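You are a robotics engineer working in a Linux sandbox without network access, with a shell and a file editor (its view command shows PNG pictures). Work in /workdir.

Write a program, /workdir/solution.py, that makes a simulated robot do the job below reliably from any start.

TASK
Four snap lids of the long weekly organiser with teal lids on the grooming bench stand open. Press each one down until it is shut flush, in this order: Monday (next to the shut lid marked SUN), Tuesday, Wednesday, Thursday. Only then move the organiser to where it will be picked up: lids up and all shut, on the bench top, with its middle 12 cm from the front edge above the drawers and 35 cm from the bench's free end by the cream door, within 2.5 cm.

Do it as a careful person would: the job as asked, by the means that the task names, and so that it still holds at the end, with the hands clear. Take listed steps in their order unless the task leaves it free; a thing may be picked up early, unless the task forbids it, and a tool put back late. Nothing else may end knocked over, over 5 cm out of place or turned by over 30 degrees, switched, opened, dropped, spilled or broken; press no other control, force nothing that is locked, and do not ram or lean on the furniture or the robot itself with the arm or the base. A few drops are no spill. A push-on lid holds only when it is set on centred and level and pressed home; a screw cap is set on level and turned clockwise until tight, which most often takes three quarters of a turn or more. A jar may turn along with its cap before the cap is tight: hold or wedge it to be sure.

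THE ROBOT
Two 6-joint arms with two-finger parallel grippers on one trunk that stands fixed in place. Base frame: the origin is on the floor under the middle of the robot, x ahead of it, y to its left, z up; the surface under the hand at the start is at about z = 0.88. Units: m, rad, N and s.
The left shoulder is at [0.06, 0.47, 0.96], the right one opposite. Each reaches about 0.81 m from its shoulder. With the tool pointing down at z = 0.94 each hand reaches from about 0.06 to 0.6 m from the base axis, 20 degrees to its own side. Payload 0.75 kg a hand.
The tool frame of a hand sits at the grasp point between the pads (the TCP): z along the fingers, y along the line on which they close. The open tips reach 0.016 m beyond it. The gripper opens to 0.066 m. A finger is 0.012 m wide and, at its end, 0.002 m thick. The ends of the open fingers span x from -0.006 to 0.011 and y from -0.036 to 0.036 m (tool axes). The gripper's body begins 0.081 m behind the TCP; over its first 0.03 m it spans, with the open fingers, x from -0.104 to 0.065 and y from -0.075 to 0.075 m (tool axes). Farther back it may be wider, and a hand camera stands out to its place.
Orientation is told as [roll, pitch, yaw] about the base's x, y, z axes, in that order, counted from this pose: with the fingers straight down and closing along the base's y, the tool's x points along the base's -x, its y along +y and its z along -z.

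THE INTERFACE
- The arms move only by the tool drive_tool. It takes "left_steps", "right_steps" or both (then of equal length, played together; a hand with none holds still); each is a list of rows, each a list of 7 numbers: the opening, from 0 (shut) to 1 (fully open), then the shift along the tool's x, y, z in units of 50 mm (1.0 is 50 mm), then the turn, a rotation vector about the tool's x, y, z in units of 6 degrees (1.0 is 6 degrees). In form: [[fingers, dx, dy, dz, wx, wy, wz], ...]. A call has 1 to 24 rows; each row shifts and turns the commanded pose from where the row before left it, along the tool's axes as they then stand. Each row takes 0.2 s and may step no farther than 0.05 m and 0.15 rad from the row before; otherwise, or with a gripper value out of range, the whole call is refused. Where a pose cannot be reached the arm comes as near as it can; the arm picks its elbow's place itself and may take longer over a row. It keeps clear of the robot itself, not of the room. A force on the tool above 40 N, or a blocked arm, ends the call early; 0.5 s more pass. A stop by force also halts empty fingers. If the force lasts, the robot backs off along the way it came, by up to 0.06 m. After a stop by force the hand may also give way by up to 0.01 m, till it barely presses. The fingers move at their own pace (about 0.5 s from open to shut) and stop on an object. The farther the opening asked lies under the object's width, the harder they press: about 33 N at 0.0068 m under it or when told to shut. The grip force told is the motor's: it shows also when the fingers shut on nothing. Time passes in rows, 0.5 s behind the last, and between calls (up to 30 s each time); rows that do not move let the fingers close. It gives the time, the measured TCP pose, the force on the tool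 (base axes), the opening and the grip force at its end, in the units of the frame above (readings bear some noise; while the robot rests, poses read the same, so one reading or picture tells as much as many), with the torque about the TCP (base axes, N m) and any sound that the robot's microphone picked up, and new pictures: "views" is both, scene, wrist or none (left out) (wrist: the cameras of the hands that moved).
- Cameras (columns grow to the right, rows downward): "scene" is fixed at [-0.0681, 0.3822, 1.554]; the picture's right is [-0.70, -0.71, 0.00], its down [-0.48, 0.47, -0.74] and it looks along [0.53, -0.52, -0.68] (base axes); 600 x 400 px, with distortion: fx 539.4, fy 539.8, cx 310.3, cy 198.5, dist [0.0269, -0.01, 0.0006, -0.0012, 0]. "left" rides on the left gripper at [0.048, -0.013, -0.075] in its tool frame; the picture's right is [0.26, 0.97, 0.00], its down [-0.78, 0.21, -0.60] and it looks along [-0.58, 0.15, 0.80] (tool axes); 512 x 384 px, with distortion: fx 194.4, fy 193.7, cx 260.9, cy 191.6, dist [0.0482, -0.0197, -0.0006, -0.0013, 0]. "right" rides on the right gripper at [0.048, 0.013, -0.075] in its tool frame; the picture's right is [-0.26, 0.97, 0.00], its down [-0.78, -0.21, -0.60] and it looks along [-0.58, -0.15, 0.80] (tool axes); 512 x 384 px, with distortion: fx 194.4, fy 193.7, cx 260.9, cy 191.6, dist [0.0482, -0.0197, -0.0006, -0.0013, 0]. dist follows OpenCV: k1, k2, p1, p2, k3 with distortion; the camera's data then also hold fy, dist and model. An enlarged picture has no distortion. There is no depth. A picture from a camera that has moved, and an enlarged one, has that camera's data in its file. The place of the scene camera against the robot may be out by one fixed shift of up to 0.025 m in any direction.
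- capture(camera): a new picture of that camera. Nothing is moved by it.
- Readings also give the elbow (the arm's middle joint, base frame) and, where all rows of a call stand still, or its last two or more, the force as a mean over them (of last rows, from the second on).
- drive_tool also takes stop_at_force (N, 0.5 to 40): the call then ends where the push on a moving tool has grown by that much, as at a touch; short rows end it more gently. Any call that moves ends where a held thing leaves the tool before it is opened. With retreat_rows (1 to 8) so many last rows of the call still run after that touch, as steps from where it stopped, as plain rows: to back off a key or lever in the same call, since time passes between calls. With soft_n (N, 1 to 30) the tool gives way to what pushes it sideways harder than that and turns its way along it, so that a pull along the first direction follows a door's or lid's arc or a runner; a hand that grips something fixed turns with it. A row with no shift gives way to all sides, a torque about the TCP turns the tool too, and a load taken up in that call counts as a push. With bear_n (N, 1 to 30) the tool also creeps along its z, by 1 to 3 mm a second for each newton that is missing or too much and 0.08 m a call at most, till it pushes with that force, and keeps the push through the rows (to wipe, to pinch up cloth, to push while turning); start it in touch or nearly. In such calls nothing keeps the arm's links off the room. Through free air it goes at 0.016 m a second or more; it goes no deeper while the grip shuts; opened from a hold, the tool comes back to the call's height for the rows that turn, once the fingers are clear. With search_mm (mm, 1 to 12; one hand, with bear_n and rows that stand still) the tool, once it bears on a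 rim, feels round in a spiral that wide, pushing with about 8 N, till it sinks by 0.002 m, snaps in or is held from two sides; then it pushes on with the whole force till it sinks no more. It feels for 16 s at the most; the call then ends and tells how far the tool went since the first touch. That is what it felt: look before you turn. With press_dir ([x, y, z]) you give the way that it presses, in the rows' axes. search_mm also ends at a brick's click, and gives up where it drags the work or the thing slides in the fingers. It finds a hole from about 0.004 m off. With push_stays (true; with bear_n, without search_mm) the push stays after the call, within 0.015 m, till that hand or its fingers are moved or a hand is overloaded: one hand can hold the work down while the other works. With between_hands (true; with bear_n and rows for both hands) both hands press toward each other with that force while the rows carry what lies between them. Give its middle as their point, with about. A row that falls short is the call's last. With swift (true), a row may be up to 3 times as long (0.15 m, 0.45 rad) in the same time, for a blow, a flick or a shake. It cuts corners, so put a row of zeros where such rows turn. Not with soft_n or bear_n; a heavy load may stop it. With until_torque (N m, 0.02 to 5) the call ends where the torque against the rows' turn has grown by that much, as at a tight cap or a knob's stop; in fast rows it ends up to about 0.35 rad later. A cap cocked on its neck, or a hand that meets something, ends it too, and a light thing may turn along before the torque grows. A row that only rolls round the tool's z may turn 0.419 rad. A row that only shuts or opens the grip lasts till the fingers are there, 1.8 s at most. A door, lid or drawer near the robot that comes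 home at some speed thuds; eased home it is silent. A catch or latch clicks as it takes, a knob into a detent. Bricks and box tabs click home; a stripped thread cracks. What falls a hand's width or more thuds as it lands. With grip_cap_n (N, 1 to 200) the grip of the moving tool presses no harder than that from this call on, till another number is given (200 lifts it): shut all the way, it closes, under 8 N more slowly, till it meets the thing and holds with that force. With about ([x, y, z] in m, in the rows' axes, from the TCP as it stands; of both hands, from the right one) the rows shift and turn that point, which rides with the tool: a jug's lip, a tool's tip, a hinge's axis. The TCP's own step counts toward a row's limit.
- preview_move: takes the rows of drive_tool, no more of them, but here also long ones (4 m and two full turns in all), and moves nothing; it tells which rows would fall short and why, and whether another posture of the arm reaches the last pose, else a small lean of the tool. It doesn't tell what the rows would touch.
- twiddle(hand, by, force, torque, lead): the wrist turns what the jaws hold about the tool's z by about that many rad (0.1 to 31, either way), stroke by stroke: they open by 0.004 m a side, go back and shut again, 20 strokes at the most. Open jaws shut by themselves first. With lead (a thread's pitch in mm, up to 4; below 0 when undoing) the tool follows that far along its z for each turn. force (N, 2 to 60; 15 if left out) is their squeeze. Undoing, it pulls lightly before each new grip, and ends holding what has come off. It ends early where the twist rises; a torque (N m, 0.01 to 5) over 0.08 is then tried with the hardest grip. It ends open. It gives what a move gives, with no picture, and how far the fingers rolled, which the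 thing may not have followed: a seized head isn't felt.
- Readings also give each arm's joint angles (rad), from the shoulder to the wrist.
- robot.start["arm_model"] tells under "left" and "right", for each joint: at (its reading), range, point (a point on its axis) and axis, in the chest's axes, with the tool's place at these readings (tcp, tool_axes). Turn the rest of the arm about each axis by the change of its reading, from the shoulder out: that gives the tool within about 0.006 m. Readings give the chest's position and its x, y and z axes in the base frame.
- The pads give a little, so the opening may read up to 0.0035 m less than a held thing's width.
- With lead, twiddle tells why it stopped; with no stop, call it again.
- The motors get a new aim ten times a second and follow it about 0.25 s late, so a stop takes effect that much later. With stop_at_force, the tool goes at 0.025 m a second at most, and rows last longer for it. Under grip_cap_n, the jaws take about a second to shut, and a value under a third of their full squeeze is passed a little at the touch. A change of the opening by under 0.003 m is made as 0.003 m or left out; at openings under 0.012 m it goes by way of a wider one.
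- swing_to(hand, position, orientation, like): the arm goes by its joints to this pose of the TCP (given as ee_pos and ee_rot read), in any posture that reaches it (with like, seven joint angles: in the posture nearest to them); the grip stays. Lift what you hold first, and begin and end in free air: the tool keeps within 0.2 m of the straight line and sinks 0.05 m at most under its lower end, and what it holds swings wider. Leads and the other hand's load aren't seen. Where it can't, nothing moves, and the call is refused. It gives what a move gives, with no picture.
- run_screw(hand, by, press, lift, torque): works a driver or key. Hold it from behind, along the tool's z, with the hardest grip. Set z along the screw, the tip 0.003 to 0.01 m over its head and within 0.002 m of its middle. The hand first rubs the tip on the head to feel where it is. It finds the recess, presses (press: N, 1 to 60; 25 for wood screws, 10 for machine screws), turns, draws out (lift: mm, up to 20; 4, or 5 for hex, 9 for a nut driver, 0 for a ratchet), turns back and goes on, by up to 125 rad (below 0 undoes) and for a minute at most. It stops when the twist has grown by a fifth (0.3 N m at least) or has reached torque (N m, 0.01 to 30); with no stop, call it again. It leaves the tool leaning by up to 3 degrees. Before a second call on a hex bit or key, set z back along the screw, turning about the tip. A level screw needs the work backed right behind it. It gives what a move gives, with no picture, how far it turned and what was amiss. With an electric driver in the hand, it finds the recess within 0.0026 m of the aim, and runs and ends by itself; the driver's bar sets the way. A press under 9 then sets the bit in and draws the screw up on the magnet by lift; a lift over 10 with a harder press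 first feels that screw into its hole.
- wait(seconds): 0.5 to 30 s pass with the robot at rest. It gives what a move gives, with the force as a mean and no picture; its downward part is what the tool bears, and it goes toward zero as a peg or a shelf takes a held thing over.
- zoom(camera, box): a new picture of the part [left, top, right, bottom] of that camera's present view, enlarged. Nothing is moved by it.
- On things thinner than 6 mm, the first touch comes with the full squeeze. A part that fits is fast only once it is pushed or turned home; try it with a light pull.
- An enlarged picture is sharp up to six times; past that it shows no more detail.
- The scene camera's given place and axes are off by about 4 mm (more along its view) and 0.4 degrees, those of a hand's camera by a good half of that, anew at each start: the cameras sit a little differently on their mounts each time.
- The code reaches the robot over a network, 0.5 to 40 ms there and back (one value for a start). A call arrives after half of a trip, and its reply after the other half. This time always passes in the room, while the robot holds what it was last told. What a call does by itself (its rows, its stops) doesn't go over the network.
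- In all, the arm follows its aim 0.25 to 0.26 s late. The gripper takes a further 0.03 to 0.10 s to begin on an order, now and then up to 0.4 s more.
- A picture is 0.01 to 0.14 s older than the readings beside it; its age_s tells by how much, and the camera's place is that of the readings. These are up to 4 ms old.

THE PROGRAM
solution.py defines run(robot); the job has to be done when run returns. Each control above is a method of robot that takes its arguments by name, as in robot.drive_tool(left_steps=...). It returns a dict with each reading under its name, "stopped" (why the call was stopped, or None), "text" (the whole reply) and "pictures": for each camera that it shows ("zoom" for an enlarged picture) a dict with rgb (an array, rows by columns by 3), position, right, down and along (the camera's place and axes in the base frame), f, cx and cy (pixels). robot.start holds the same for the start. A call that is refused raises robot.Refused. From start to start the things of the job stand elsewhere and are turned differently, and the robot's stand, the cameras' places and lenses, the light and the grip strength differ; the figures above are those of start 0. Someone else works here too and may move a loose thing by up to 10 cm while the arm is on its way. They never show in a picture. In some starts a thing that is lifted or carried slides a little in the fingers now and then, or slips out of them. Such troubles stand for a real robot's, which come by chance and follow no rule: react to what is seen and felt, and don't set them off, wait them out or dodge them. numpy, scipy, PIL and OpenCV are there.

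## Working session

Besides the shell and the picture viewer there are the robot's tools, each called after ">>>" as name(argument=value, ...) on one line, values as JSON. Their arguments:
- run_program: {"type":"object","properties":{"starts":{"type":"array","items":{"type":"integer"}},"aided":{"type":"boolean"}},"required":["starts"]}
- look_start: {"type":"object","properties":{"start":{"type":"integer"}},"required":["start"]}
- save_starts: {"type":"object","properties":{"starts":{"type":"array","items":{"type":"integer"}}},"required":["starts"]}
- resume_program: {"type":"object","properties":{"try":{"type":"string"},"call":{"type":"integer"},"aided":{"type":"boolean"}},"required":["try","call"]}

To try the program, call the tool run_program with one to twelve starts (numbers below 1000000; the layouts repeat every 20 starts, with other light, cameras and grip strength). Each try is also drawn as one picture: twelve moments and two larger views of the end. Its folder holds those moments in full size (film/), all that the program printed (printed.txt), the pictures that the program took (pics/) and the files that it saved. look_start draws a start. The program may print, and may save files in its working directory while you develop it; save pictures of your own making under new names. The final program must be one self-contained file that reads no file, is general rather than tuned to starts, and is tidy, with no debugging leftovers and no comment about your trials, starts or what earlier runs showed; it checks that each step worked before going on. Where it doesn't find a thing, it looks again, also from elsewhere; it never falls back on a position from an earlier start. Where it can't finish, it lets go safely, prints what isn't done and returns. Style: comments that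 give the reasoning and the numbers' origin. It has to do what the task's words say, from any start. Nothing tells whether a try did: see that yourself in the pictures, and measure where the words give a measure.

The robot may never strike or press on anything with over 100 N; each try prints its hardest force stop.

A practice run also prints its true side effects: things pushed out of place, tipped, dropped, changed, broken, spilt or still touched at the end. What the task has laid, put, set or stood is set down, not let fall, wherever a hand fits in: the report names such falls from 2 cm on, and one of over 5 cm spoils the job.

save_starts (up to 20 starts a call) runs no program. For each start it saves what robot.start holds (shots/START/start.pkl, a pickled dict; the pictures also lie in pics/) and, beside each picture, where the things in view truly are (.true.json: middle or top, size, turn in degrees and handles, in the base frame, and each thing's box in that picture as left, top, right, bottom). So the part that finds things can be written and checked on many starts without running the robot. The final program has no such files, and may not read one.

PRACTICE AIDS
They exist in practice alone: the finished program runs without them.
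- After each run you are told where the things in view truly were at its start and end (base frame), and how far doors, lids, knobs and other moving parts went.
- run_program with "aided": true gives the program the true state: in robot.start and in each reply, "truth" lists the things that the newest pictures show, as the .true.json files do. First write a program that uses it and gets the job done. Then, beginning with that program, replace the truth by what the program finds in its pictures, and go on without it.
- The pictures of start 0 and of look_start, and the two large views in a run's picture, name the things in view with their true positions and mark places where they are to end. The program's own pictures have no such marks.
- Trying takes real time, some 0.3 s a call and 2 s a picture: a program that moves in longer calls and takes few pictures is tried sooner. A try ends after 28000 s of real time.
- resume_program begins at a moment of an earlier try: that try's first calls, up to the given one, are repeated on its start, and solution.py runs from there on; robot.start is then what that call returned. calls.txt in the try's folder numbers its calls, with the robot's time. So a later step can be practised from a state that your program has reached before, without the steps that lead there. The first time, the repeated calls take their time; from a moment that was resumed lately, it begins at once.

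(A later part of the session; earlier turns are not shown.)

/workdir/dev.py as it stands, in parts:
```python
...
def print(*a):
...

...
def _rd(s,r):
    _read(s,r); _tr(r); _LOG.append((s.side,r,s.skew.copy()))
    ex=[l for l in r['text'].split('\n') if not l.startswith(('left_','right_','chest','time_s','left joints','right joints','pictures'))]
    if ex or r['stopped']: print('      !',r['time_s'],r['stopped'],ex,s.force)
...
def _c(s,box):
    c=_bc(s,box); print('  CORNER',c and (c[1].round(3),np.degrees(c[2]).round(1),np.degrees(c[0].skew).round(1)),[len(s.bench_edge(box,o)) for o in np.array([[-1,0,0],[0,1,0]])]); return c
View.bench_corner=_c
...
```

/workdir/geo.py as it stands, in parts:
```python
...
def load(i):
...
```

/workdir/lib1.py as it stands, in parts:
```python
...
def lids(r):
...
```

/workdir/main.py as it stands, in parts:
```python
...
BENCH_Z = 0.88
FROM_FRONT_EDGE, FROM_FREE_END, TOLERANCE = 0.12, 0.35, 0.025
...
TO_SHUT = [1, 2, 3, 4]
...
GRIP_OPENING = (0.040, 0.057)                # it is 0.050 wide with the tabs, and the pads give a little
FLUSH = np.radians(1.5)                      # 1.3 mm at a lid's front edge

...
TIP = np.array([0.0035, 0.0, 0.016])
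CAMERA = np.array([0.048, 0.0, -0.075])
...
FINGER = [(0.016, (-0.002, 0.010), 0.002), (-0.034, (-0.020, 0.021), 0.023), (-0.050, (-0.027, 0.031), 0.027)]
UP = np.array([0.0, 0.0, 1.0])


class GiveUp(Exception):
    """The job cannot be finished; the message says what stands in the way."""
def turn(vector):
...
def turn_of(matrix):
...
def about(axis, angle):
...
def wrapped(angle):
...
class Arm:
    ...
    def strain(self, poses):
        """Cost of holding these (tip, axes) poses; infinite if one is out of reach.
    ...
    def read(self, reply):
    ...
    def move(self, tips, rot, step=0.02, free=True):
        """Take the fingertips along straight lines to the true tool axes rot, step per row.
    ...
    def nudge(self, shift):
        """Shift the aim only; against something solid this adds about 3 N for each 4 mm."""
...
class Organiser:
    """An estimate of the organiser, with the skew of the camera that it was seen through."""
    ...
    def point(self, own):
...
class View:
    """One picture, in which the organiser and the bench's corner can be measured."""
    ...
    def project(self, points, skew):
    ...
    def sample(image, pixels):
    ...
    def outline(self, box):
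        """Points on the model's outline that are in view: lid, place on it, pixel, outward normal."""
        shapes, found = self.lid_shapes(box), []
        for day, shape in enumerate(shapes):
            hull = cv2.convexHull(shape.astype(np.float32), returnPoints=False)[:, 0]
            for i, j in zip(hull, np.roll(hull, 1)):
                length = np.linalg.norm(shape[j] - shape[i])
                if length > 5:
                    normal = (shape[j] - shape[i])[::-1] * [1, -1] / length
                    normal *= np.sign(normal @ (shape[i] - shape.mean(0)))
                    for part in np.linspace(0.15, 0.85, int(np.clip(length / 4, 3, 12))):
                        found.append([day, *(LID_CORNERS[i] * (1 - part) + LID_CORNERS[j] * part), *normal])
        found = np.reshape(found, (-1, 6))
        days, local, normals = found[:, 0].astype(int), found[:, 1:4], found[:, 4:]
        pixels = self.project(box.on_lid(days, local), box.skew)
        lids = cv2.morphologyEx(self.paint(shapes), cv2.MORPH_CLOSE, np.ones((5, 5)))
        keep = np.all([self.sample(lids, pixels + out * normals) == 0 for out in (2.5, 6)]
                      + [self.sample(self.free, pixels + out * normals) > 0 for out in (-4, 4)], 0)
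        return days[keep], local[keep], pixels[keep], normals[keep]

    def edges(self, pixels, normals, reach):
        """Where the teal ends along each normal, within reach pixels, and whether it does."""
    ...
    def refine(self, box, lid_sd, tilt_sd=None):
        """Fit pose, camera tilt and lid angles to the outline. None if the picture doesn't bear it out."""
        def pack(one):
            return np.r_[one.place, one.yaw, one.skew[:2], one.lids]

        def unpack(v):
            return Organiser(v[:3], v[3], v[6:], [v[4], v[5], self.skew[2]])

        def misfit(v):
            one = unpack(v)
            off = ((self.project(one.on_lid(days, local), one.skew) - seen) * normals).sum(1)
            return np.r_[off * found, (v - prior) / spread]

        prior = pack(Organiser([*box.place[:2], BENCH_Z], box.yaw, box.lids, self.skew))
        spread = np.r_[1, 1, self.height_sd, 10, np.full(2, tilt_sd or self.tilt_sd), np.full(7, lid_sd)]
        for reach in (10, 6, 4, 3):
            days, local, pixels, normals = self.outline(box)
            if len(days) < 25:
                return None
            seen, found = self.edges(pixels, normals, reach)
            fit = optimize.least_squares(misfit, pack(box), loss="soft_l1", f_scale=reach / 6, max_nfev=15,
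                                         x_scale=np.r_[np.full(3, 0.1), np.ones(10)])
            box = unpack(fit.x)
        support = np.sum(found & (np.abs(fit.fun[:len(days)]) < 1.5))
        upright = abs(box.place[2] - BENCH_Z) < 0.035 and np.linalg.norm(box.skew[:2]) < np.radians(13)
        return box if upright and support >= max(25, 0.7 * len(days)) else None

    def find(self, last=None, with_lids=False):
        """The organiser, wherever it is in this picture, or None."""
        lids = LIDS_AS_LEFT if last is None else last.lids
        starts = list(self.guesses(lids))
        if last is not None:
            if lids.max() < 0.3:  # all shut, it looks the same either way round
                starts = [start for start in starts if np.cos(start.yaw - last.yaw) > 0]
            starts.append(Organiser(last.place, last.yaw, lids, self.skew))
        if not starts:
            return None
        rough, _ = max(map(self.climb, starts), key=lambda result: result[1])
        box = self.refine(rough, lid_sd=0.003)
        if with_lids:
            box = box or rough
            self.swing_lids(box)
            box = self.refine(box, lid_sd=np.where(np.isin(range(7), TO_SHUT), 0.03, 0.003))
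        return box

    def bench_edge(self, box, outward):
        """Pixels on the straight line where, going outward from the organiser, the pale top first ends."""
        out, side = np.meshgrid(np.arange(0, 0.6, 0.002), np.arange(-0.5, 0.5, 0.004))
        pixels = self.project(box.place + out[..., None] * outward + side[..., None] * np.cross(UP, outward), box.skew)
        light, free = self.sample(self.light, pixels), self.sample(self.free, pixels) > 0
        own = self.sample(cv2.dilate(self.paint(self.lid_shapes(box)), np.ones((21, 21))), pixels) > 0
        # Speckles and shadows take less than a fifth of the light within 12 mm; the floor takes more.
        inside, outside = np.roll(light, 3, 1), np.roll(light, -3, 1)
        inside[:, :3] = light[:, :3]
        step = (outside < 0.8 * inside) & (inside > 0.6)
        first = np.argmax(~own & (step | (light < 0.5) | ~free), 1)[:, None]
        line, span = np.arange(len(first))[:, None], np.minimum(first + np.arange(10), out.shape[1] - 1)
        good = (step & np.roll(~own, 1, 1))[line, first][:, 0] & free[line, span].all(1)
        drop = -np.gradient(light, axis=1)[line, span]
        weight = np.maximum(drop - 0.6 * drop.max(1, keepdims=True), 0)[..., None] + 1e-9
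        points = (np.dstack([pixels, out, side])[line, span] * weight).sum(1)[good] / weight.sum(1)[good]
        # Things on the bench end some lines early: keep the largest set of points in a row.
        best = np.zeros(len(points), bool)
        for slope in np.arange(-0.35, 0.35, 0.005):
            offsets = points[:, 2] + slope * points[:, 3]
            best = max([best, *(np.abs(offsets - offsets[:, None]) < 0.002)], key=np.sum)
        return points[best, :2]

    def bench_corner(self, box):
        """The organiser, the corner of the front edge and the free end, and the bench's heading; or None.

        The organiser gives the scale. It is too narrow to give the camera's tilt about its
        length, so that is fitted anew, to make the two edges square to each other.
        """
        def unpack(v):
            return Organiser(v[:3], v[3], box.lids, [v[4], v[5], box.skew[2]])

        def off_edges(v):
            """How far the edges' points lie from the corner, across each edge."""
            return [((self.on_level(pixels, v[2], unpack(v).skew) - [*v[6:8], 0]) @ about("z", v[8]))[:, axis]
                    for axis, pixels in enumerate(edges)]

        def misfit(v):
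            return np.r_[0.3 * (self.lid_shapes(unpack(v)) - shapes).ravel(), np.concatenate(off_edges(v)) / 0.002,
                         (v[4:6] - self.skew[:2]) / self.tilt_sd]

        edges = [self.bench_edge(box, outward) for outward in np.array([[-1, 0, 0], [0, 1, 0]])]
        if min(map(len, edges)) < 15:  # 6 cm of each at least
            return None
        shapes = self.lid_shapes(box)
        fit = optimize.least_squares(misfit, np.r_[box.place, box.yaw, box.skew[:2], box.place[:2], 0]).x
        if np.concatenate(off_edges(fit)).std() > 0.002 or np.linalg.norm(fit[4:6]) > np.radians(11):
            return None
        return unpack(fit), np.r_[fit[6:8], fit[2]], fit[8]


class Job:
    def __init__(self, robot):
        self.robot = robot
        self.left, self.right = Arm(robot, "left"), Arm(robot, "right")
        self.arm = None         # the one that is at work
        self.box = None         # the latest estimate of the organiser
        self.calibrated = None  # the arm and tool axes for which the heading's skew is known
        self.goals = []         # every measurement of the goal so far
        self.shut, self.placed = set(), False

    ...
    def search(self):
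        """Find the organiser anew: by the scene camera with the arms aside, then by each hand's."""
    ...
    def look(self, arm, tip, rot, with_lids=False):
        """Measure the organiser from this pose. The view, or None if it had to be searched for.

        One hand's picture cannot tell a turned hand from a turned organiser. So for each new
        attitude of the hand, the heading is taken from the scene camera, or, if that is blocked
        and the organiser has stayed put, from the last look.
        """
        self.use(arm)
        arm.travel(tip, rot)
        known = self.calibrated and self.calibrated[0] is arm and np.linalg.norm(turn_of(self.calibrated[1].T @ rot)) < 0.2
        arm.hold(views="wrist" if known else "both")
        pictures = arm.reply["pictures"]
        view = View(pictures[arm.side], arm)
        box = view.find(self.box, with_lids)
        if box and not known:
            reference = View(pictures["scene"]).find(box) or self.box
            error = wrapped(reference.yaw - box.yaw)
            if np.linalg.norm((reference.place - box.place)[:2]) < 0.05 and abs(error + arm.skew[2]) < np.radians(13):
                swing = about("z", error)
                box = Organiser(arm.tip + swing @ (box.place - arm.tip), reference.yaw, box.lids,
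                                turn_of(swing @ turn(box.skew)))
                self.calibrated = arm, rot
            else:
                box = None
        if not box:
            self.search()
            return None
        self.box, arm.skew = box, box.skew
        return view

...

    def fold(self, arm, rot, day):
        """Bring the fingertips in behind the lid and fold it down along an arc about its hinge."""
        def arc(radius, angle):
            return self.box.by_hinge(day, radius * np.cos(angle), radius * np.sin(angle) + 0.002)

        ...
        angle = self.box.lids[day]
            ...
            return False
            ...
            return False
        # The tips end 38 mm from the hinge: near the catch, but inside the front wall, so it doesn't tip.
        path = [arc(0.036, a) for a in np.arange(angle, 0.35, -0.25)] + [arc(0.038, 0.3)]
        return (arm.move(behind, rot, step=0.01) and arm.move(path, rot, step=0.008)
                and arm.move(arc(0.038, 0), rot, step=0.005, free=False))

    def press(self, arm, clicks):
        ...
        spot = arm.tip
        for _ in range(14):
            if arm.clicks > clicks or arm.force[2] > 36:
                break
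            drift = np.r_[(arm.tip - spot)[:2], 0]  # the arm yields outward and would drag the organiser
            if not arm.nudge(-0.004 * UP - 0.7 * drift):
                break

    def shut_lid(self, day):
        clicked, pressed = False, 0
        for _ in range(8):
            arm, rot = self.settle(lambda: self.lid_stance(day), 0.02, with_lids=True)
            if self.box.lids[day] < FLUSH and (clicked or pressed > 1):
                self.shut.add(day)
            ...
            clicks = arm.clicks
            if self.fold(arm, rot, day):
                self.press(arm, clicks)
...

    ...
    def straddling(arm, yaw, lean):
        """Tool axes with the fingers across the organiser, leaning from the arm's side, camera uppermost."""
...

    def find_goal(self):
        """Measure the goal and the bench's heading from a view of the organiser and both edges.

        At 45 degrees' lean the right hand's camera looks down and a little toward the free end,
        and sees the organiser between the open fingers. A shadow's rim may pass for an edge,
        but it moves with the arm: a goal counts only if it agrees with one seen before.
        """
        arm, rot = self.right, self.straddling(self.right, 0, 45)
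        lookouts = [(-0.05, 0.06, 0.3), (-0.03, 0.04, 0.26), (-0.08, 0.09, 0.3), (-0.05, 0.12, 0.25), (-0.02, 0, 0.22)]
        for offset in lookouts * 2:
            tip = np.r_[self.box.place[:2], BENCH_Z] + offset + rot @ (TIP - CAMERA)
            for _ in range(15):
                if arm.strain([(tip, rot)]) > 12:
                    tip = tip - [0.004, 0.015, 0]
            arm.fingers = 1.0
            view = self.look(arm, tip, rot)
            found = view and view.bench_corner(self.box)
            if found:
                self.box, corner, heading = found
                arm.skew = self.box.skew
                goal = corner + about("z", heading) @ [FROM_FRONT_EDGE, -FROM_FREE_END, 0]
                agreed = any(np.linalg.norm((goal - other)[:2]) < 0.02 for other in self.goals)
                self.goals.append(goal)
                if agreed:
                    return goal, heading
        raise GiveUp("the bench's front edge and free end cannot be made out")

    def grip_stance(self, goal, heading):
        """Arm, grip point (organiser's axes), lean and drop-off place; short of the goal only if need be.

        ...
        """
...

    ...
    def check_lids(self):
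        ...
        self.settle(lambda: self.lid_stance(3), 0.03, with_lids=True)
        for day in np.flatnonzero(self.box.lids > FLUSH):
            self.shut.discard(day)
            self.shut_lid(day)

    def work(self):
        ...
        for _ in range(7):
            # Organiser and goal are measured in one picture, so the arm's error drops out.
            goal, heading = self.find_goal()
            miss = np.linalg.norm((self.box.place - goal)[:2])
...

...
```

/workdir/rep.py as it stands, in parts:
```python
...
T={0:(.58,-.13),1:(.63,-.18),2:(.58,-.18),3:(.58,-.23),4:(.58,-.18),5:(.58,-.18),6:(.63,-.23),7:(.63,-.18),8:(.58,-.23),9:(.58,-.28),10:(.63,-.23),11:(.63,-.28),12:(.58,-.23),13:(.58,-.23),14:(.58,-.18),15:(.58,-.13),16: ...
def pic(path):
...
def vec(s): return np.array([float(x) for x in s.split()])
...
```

```bash
cd /workdir && python - <<'E'
s=open('main.py').read()
s=s.replace("FLUSH = np.radians(1.5)                      # 1.3 mm at a lid's front edge","FLUSH = np.radians(2.8)                      # a lid that only lies on its catch stands at 4.5 degrees")
s=s.replace('''        """Fit pose, camera tilt and lid angles to the outline. None if the picture doesn't bear it out."""
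        def pack(one):
            return np.r_[one.place, one.yaw, one.skew[:2], one.lids]

        def unpack(v):
            return Organiser(v[:3], v[3], v[6:], [v[4], v[5], self.skew[2]])
''','''        """Fit pose, camera tilt and lid angles to the outline. None if the picture doesn't bear it out.

        The last unknown is how many pixels blur and colour fringes add to the outline all round.
        """
        def pack(one):
            return np.r_[one.place, one.yaw, one.skew[:2], one.lids, 0]

        def unpack(v):
            return Organiser(v[:3], v[3], v[6:13], [v[4], v[5], self.skew[2]])
''')
s=s.replace("* normals).sum(1)\n            return np.r_[off * found","* normals).sum(1) + v[13]\n            return np.r_[off * found")
s=s.replace("np.full(7, lid_sd)]","np.full(7, lid_sd), BLEED]").replace("x_scale=np.r_[np.full(3, 0.1), np.ones(10)])","x_scale=np.r_[np.full(3, 0.1), np.ones(10), 100])")
s=s.replace("UP = np.array([0.0, 0.0, 1.0])","UP = np.array([0.0, 0.0, 1.0])\nBLEED=0.5\nGAPS=False")
s=s.replace("""        keep = np.all([self.sample(lids, pixels + out * normals) == 0 for out in (2.5, 6)]
                      + [self.sample(self.free, pixels + out * normals) > 0 for out in (-4, 4)], 0)""","""        keep = np.all([self.sample(lids, pixels + out * normals) == 0 for out in (() if GAPS else (2.5, 6))]
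                      + [self.sample(self.free, pixels + out * normals) > 0 for out in (-4, 4)], 0)""")
open('mainx.py','w').write(s)
E
cat > rp3.py <<'E'
import pickle,glob,json,re,numpy as np,types,sys,importlib
from scipy.spatial.transform import Rotation
from multiprocessing import Pool
import rep
M=importlib.import_module(sys.argv[1])
def looks(pattern,test):
    for d in sorted(sum([glob.glob('runs/'+p) for p in pattern.split(',')],[])):
        n=int(d.split('start')[1]); L=pickle.load(open(d+'/log.pkl','rb')); txt=open(d+'/dev.txt').read().split('\n')
        P={s:[(p,json.load(open(p[:-4]+'.json'))) for p in sorted(glob.glob(d+f'/pics/*_{s}.png'))] for s in ('left','right')}
        for l in txt:
            m=re.match(r'LOOK (\w) t(\S+) lean (\d+) d \[(.*?)\] (\S+) skew \[(.*?)\].*TRUE \[(.*?)\] (\S+) tilt \d+ \[(.*?)\]',l)
            if not m or 'SEARCHED' in l: continue
            side='left' if m[1]=='l' else 'right'
            _,r,sk=[e for e in L if e[1]['time_s']==float(m[2])][0]
            R=Rotation.from_euler('xyz',r[side+'_ee_rot']).as_matrix()@M.DOWN; tcp=np.array(r[side+'_ee_pos'])
            cam=tcp+R@[.048,.013 if side=='right' else -.013,-.075]
            p,j=min(P[side],key=lambda e:np.linalg.norm(e[1]['position']-cam))
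            if not test(j): continue
            sk=np.r_[sk[:2],np.radians(rep.vec(m[6]))[2]]
            arm=types.SimpleNamespace(tip=tcp+R@M.TIP,tcp_now=tcp,rot_read=R,opening=r[side+'_opening'],skew=sk)
            yield p,n,arm,rep.vec(m[7]),float(m[8]),np.r_[0,rep.vec(m[9]),0,0]
def one(a):
    (p,n,arm,true,yaw,lids),bleed,gaps=a
    M.BLEED=bleed; M.GAPS=False
    v=M.View(rep.pic(p),arm); box=v.find(M.Organiser(true,np.radians(yaw),np.zeros(7)))
    if box and gaps:
        M.GAPS=True; box=v.refine(box,0.003) 
    if not box: return [np.nan]*6
    c=v.bench_corner(box)
    if not c: return [np.nan]*6
    gt=np.r_[np.array(rep.T[n%20])+[-.21,.03],.88]; g=c[1]+M.about('z',c[2])@[.12,-.35,0]
    return [*(((g-c[0].place)-(gt-true))[:2]*1e3),np.degrees(box.skew[1]-c[0].skew[1]),np.degrees(box.skew[0]-c[0].skew[0]),(c[1][2]-.88)*1e3,np.degrees(c[2])]
if __name__=='__main__':
    S=list(looks(sys.argv[2],lambda j:j['position'][2]>1.09 and j['along'][2]<-0.95)); print(len(S))
    res={}
    with Pool() as pool:
        for cfg in eval(sys.argv[3]):
            R=np.array(pool.map(one,[(s,*cfg) for s in S])); res[cfg]=R
            print(cfg,'fail',np.isnan(R[:,0]).sum(),'mean',np.nanmean(R,0).round(1),'sd',np.nanstd(R,0).round(1),'max',np.nanmax(np.abs(R),0).round(1))
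    for i,s in enumerate(S):
        if any(not np.abs(R[i,:2]).max()<7 for R in res.values()): print(s[0][5:],*[R[i,:2].round() for R in res.values()])
E
nproc; OMP_NUM_THREADS=1 python rp3.py mainx '011_*,012_*' '[(0.001,0),(0.5,0),(0.5,1)]'
```

```text
2
58
(0.001, 0) fail 0 mean [ 0.6 -0.4  0.1  0.3 -5.4  0.5] sd [3.5 5.1 2.2 0.6 5.6 0.7] max [12.4 25.8  7.4  1.6 19.3  3.1]
(0.5, 0) fail 0 mean [ 0.5 -3.7  0.   0.  -3.2  0.3] sd [3.7 5.1 1.3 0.7 5.1 0.7] max [11.8 24.4  5.1  2.8 16.1  2.9]
(0.5, 1) fail 0 mean [ 1.  -6.4  0.5 -0.  -0.9  0.1] sd [3.8 4.1 1.1 0.7 5.4 0.7] max [13.6 19.2  5.6  3.5 15.3  3.7]
011_start10/pics/100_right.png [-0.  2.] [-0. -2.] [ 0. -9.]
011_start10/pics/133_right.png [1. 1.] [ 1. -2.] [ 2. -7.]
011_start12/pics/107_right.png [-0.  7.] [0. 1.] [ 2. -7.]
011_start3/pics/101_right.png [0. 3.] [ 2. -2.] [ 2. -7.]
011_start4/pics/072_right.png [-6. -4.] [-6. -6.] [-3. -8.]
011_start4/pics/103_right.png [-1. -7.] [ -0. -12.] [  1. -13.]
011_start4/pics/133_right.png [-0. -7.] [  0. -12.] [  2. -13.]
011_start4/pics/162_right.png [-2. -1.] [-1. -3.] [ -0. -10.]
011_start4/pics/191_right.png [-1. -9.] [  1. -12.] [  2. -13.]
011_start4/pics/219_right.png [-1. -2.] [-1. -2.] [-0. -9.]
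011_start4/pics/247_right.png [ 1. -5.] [  1. -10.] [  2. -14.]
011_start5/pics/108_right.png [ 1. -1.] [ 1. -5.] [ 2. -7.]
012_start14/pics/085_right.png [11. -2.] [-12.   8.] [-14.   8.]
012_start14/pics/120_right.png [1. 2.] [ 1. -5.] [ 2. -9.]
012_start14/pics/149_right.png [0. 3.] [ 1. -6.] [ 1. -9.]
012_start15/pics/078_right.png [ 2. -0.] [ 2. -5.] [ 3. -7.]
012_start15/pics/080_right.png [ 8. -2.] [ 5. -4.] [ 5. -7.]
012_start15/pics/110_right.png [ 1. -0.] [ 2. -9.] [  2. -12.]
012_start16/pics/100_right.png [-0.  5.] [ 1. -5.] [ 2. -9.]
012_start17/pics/080_right.png [-8.  2.] [-9. -1.] [-9. -3.]
012_start19/pics/085_right.png [ 8. -1.] [ 8. -3.] [ 9. -5.]
012_start24/pics/088_right.png [ 0. -2.] [-1. -8.] [ -1. -10.]
012_start24/pics/117_right.png [ 0. -7.] [  1. -18.] [  2. -19.]
012_start28/pics/126_right.png [ -1. -26.] [ -1. -24.] [ 2. -8.]
012_start28/pics/128_right.png [ -3. -13.] [ -4. -10.] [  2. -14.]
012_start28/pics/191_right.png [-0.  1.] [ 1. -9.] [  2. -11.]
012_start29/pics/066_right.png [-12.   6.] [-12.   0.] [-11.  -3.]
012_start29/pics/099_right.png [0. 1.] [ 1. -5.] [ 2. -8.]
```

```bash
cd /workdir && python - <<'E'
s=open('mainx.py').read()
s=s.replace("* normals).sum(1) + v[13]\n","* normals).sum(1) + v[13] * (np.abs(local[:, 1]) < 0.0147)\n")
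open('mainy.py','w').write(s)
E
OMP_NUM_THREADS=1 python rp3.py mainy '011_*,012_*' '[(0.001,0),(0.3,0),(1.0,0)]'
```

```text
58
(0.001, 0) fail 0 mean [ 0.6 -0.4  0.1  0.3 -5.4  0.5] sd [3.5 5.1 2.2 0.6 5.6 0.7] max [12.4 25.8  7.4  1.6 19.3  3.1]
(0.3, 0) fail 0 mean [ 0.  -2.3  0.1  0.  -4.3  0.3] sd [3.9 5.3 1.4 0.7 5.4 0.8] max [13.8 24.5  5.9  3.3 18.3  3.5]
(1.0, 0) fail 1 mean [ 0.1 -2.7  0.1  0.  -3.8  0.2] sd [3.7 5.5 1.3 0.7 5.1 0.9] max [13.5 24.   5.5  2.7 18.5  4.5]
011_start4/pics/103_right.png [-1. -7.] [ -0. -10.] [ -0. -11.]
011_start4/pics/133_right.png [-0. -7.] [  0. -10.] [  0. -11.]
011_start4/pics/191_right.png [-1. -9.] [  0. -11.] [  0. -11.]
011_start4/pics/247_right.png [ 1. -5.] [ 1. -9.] [  1. -10.]
012_start14/pics/085_right.png [11. -2.] [-14.  11.] [nan nan]
012_start15/pics/080_right.png [ 8. -2.] [ 8. -4.] [ 7. -5.]
012_start15/pics/110_right.png [ 1. -0.] [ 1. -7.] [ 1. -8.]
012_start17/pics/080_right.png [-8.  2.] [-9.  0.] [-13.  13.]
012_start19/pics/085_right.png [ 8. -1.] [ 9. -2.] [ 8. -2.]
012_start24/pics/117_right.png [ 0. -7.] [  1. -16.] [  1. -17.]
012_start28/pics/126_right.png [ -1. -26.] [ -1. -25.] [ -1. -24.]
012_start28/pics/128_right.png [ -3. -13.] [ -3. -13.] [ -4. -11.]
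012_start28/pics/191_right.png [-0.  1.] [ 1. -7.] [ 1. -8.]
012_start29/pics/066_right.png [-12.   6.] [-13.   3.] [-13.   2.]
```

```bash
cd /workdir && rm mainx.py mainy.py && python - <<'E'
s=open('main.py').read()
def rep(a,b):
    global s
    assert s.count(a)==1,a
    s=s.replace(a,b)
rep("FLUSH = np.radians(1.5)                      # 1.3 mm at a lid's front edge","FLUSH = np.radians(2.8)                      # a lid that only lies on its catch stands at 4.5 degrees")
rep("""            box = self.refine(box, lid_sd=np.where(np.isin(range(7), TO_SHUT), 0.03, 0.003))
        return box
""","""            box = self.refine(box, lid_sd=np.where(np.isin(range(7), TO_SHUT), 0.04, 0.003))
        if box:
            box.lids[box.lids < FLUSH] = 0.0
        return box
""")
rep("""        return points[best, :2]
""","""        return points[best, :2] if best.sum() >= 15 and np.ptp(points[best, 3]) > length else None
""")
rep('''    def bench_edge(self, box, outward):
        """Pixels on the straight line where, going outward from the organiser, the pale top first ends."""''','''    def bench_edge(self, box, outward, length):
        """Pixels on the line where, going outward from the organiser, the pale top first ends.

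        None unless they span this length.
        """''')
rep("""        edges = [self.bench_edge(box, outward) for outward in np.array([[-1, 0, 0], [0, 1, 0]])]
        if min(map(len, edges)) < 15:  # 6 cm of each at least
            return None
""","""        edges = [self.bench_edge(box, np.array([-1, 0, 0]), 0.16), self.bench_edge(box, np.array([0, 1, 0]), 0.07)]
        ends = self.project(box.point([[-0.005, 0.113, 0.025], [-0.005, -0.113, 0.025]]), box.skew)
        if any(edge is None for edge in edges) or not self.sample(cv2.erode(self.free, np.ones((7, 7)), borderValue=0), ends).all():
            return None
""")
rep("""        The organiser gives the scale. It is too narrow to give the camera's tilt about its
        length, so that is fitted anew, to make the two edges square to each other.""","""        The organiser gives the scale, so both its ends have to show. It is too narrow to give
        the camera's tilt about its length; that is fitted anew, to make the two edges square.""")
a=s.index("        if box and not known:"); b=s.index("        if not box:\n            self.search()\n            return None")
s=s[:a]+'''        if box and not known:
            seen, box = box, None
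            for reference in (View(pictures["scene"]).find(seen), self.box):
                if reference and not box and np.linalg.norm((reference.place - seen.place)[:2]) < 0.05:
                    error = wrapped(reference.yaw - seen.yaw)
                    if abs(error + arm.skew[2]) < np.radians(13):
                        swing = about("z", error)
                        box = Organiser(arm.tip + swing @ (seen.place - arm.tip), reference.yaw, seen.lids,
                                        turn_of(swing @ turn(seen.skew)))
                        self.calibrated = arm, rot
'''+s[b:]
a=s.index('    def find_goal'); b=s.index('    def grip_stance')
s=s[:a]+'''    def find_goal(self):
        """Measure the goal and the bench's heading from views of the organiser and both edges.

        At 45 degrees' lean the right hand's camera looks down and a little toward the free end,
        and sees the organiser between the open fingers. Organiser and goal are measured in the
        same picture, so the arm's error drops out. A shadow's rim may pass for an edge, but it
        moves with the arm: two views have to agree.
        """
        arm, rot, shifts = self.right, self.straddling(self.right, 0, 45), []
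        lookouts = [(-0.035, 0.035, 0.29), (-0.04, 0.015, 0.27), (-0.05, 0.03, 0.32),
                    (-0.06, 0.0, 0.28), (-0.015, 0.05, 0.31), (-0.035, 0.08, 0.35)]
        for offset in lookouts * 2:
            tip = np.r_[self.box.place[:2], BENCH_Z] + offset + rot @ (TIP - CAMERA)
            for _ in range(15):
                if arm.strain([(tip, rot)]) > 12:
                    tip = tip - [0.004, 0.015, 0]
            arm.fingers = 1.0
            view = self.look(arm, tip, rot)
            found = view and view.bench_corner(self.box)
            if found:
                self.box, corner, heading = found
                arm.skew = self.box.skew
                shifts.append(corner + about("z", heading) @ [FROM_FRONT_EDGE, -FROM_FREE_END, 0] - self.box.place)
                alike = [shift for shift in shifts if np.linalg.norm(shift - shifts[-1]) < 0.01]
                if len(alike) > 1:
                    return self.box.place + np.mean(alike, 0), heading
        raise GiveUp("the bench's front edge and free end cannot be made out")

'''+s[b:]
rep("        self.goals = []         # every measurement of the goal so far\n","")
rep("            # Organiser and goal are measured in one picture, so the arm's error drops out.\n","")
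rep("""        clicked, pressed = False, 0
""","""        clicked, pressed = day in self.shut, 0
        self.shut.discard(day)
""")
rep("if self.box.lids[day] < FLUSH and (clicked","if self.box.lids[day] == 0 and (clicked")
rep("""        for day in np.flatnonzero(self.box.lids > FLUSH):
            self.shut.discard(day)
""","""        for day in np.flatnonzero(self.box.lids):
""")
rep("if self.fold(arm, rot, day):","if self.fold(arm, rot, day, 0.042 if pressed else 0.038):")
rep('''    def fold(self, arm, rot, day):
        """Bring the fingertips in behind the lid and fold it down along an arc about its hinge."""''','''    def fold(self, arm, rot, day, lever):
        """Bring the fingertips in behind the lid and fold it down along an arc about its hinge.

        They end lever from the hinge: near the catch, but inside the front wall (0.044), so nothing tips.
        """''')
rep("        # The tips end 38 mm from the hinge: near the catch, but inside the front wall, so it doesn't tip.\n","")
rep("[arc(0.038, 0.3)]","[arc(lever, 0.3)]")
rep("arm.move(arc(0.038, 0), rot","arm.move(arc(lever, 0), rot")
rep("""        for _ in range(14):
            if arm.clicks > clicks or arm.force[2] > 36:""","""        for _ in range(20):
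            if arm.clicks > clicks or arm.force[2] > 35:""")
rep("if not arm.nudge(-0.004 * UP - 0.7 * drift):","if not arm.nudge(-(0.004 if arm.force[2] < 27 else 0.002) * UP - 0.7 * drift):")
open('main.py','w').write(s)
d=open('dev.py').read()
d=d.replace("[len(s.bench_edge(box,o)) for o in np.array([[-1,0,0],[0,1,0]])]","[(lambda e:0 if e is None else len(e))(s.bench_edge(box,o,l)) for o,l in zip(np.array([[-1,0,0],[0,1,0]]),(.16,.07))]")
d=d.replace("'left joints','right joints','pictures'","'left joints','right joints','pictures','stops so far'")
open('dev.py','w').write(d)
r=open('rp3.py').read().replace("if any(not np.abs(R[i,:2]).max()<7 for R in res.values())","if any(not np.abs(R[i,:2]).max()<6 for R in res.values())")
open('rp3.py','w').write(r)
E
OMP_NUM_THREADS=1 python rp3.py main '011_*,012_*' '[(0,0)]'
cat > movers.py <<'E'
import pickle,glob,sys,numpy as np
for d in sorted(sum([glob.glob('runs/'+p) for p in sys.argv[1].split(',')],[])):
    L=pickle.load(open(d+'/log.pkl','rb')); seen={}
    for _,r,_ in L:
        for x in r.get('truth') or []:
            if 'pill' in x['name'] or 'cell' in x['name'] or 'tablet' in x['name']: continue
            c=np.array(x.get('centre',x.get('top',[0,0,0])))
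            if x['name'] in seen and np.linalg.norm(c-seen[x['name']])>0.004: print(d,r['time_s'],x['name'],seen[x['name']],c)
            seen[x['name']]=c
E
python movers.py '010_*,011_*,012_*' | head
```

```text
58
(0, 0) fail 14 mean [ 0.9  0.5 -0.2  0.2 -6.1  0.6] sd [3.8 2.7 1.8 0.5 5.2 0.7] max [12.4  7.2  4.   1.6 14.2  3.1]
011_start12/pics/107_right.png [-0.  7.]
011_start2/pics/114_right.png [nan nan]
011_start4/pics/072_right.png [nan nan]
011_start4/pics/103_right.png [nan nan]
011_start4/pics/133_right.png [nan nan]
011_start4/pics/162_right.png [nan nan]
011_start4/pics/191_right.png [nan nan]
011_start4/pics/219_right.png [nan nan]
011_start7/pics/122_right.png [nan nan]
012_start14/pics/085_right.png [11. -2.]
012_start14/pics/087_right.png [nan nan]
012_start15/pics/080_right.png [ 8. -2.]
012_start17/pics/080_right.png [-8.  2.]
012_start17/pics/082_right.png [nan nan]
012_start19/pics/085_right.png [ 8. -1.]
012_start19/pics/087_right.png [nan nan]
012_start24/pics/117_right.png [ 0. -7.]
012_start28/pics/085_right.png [nan nan]
012_start28/pics/126_right.png [nan nan]
012_start28/pics/128_right.png [nan nan]
012_start29/pics/066_right.png [-12.   6.]
```

```bash
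cd /workdir && cat > ov.py <<'E'
import sys,numpy as np,cv2
sys.argv=['x','main']+sys.argv[1:]
import rp3,rep,main as M
from PIL import Image
ims=[]
for p,n,arm,true,yaw,lids in rp3.looks(sys.argv[2],lambda j:j['position'][2]>1.09 and j['along'][2]<-0.95):
    if not any(k in p for k in sys.argv[3].split(',')): continue
    v=M.View(rep.pic(p),arm); box=v.find(M.Organiser(true,np.radians(yaw),np.zeros(7)))
    im=rep.pic(p)['rgb'].copy(); im[v.free==0]=im[v.free==0]//2+np.uint8([100,0,0])
    for o in np.array([[-1,0,0],[0,1,0]]):
        e=v.bench_edge(box,o,0)
        for q in ([] if e is None else e): cv2.circle(im,tuple(q.round().astype(int).tolist()),1,(255,0,255))
    ims.append(im); print(p)
while len(ims)%3: ims.append(ims[0]*0)
Image.fromarray(np.vstack([np.hstack(ims[i:i+3]) for i in range(0,len(ims),3)])).save('v.png')
E
python ov.py '012_start29,012_start14,012_start17' 't29/pics/066,t14/pics/085,t17/pics/080'
```

```text
runs/012_start14/pics/085_right.png
runs/012_start17/pics/080_right.png
runs/012_start29/pics/066_right.png
```

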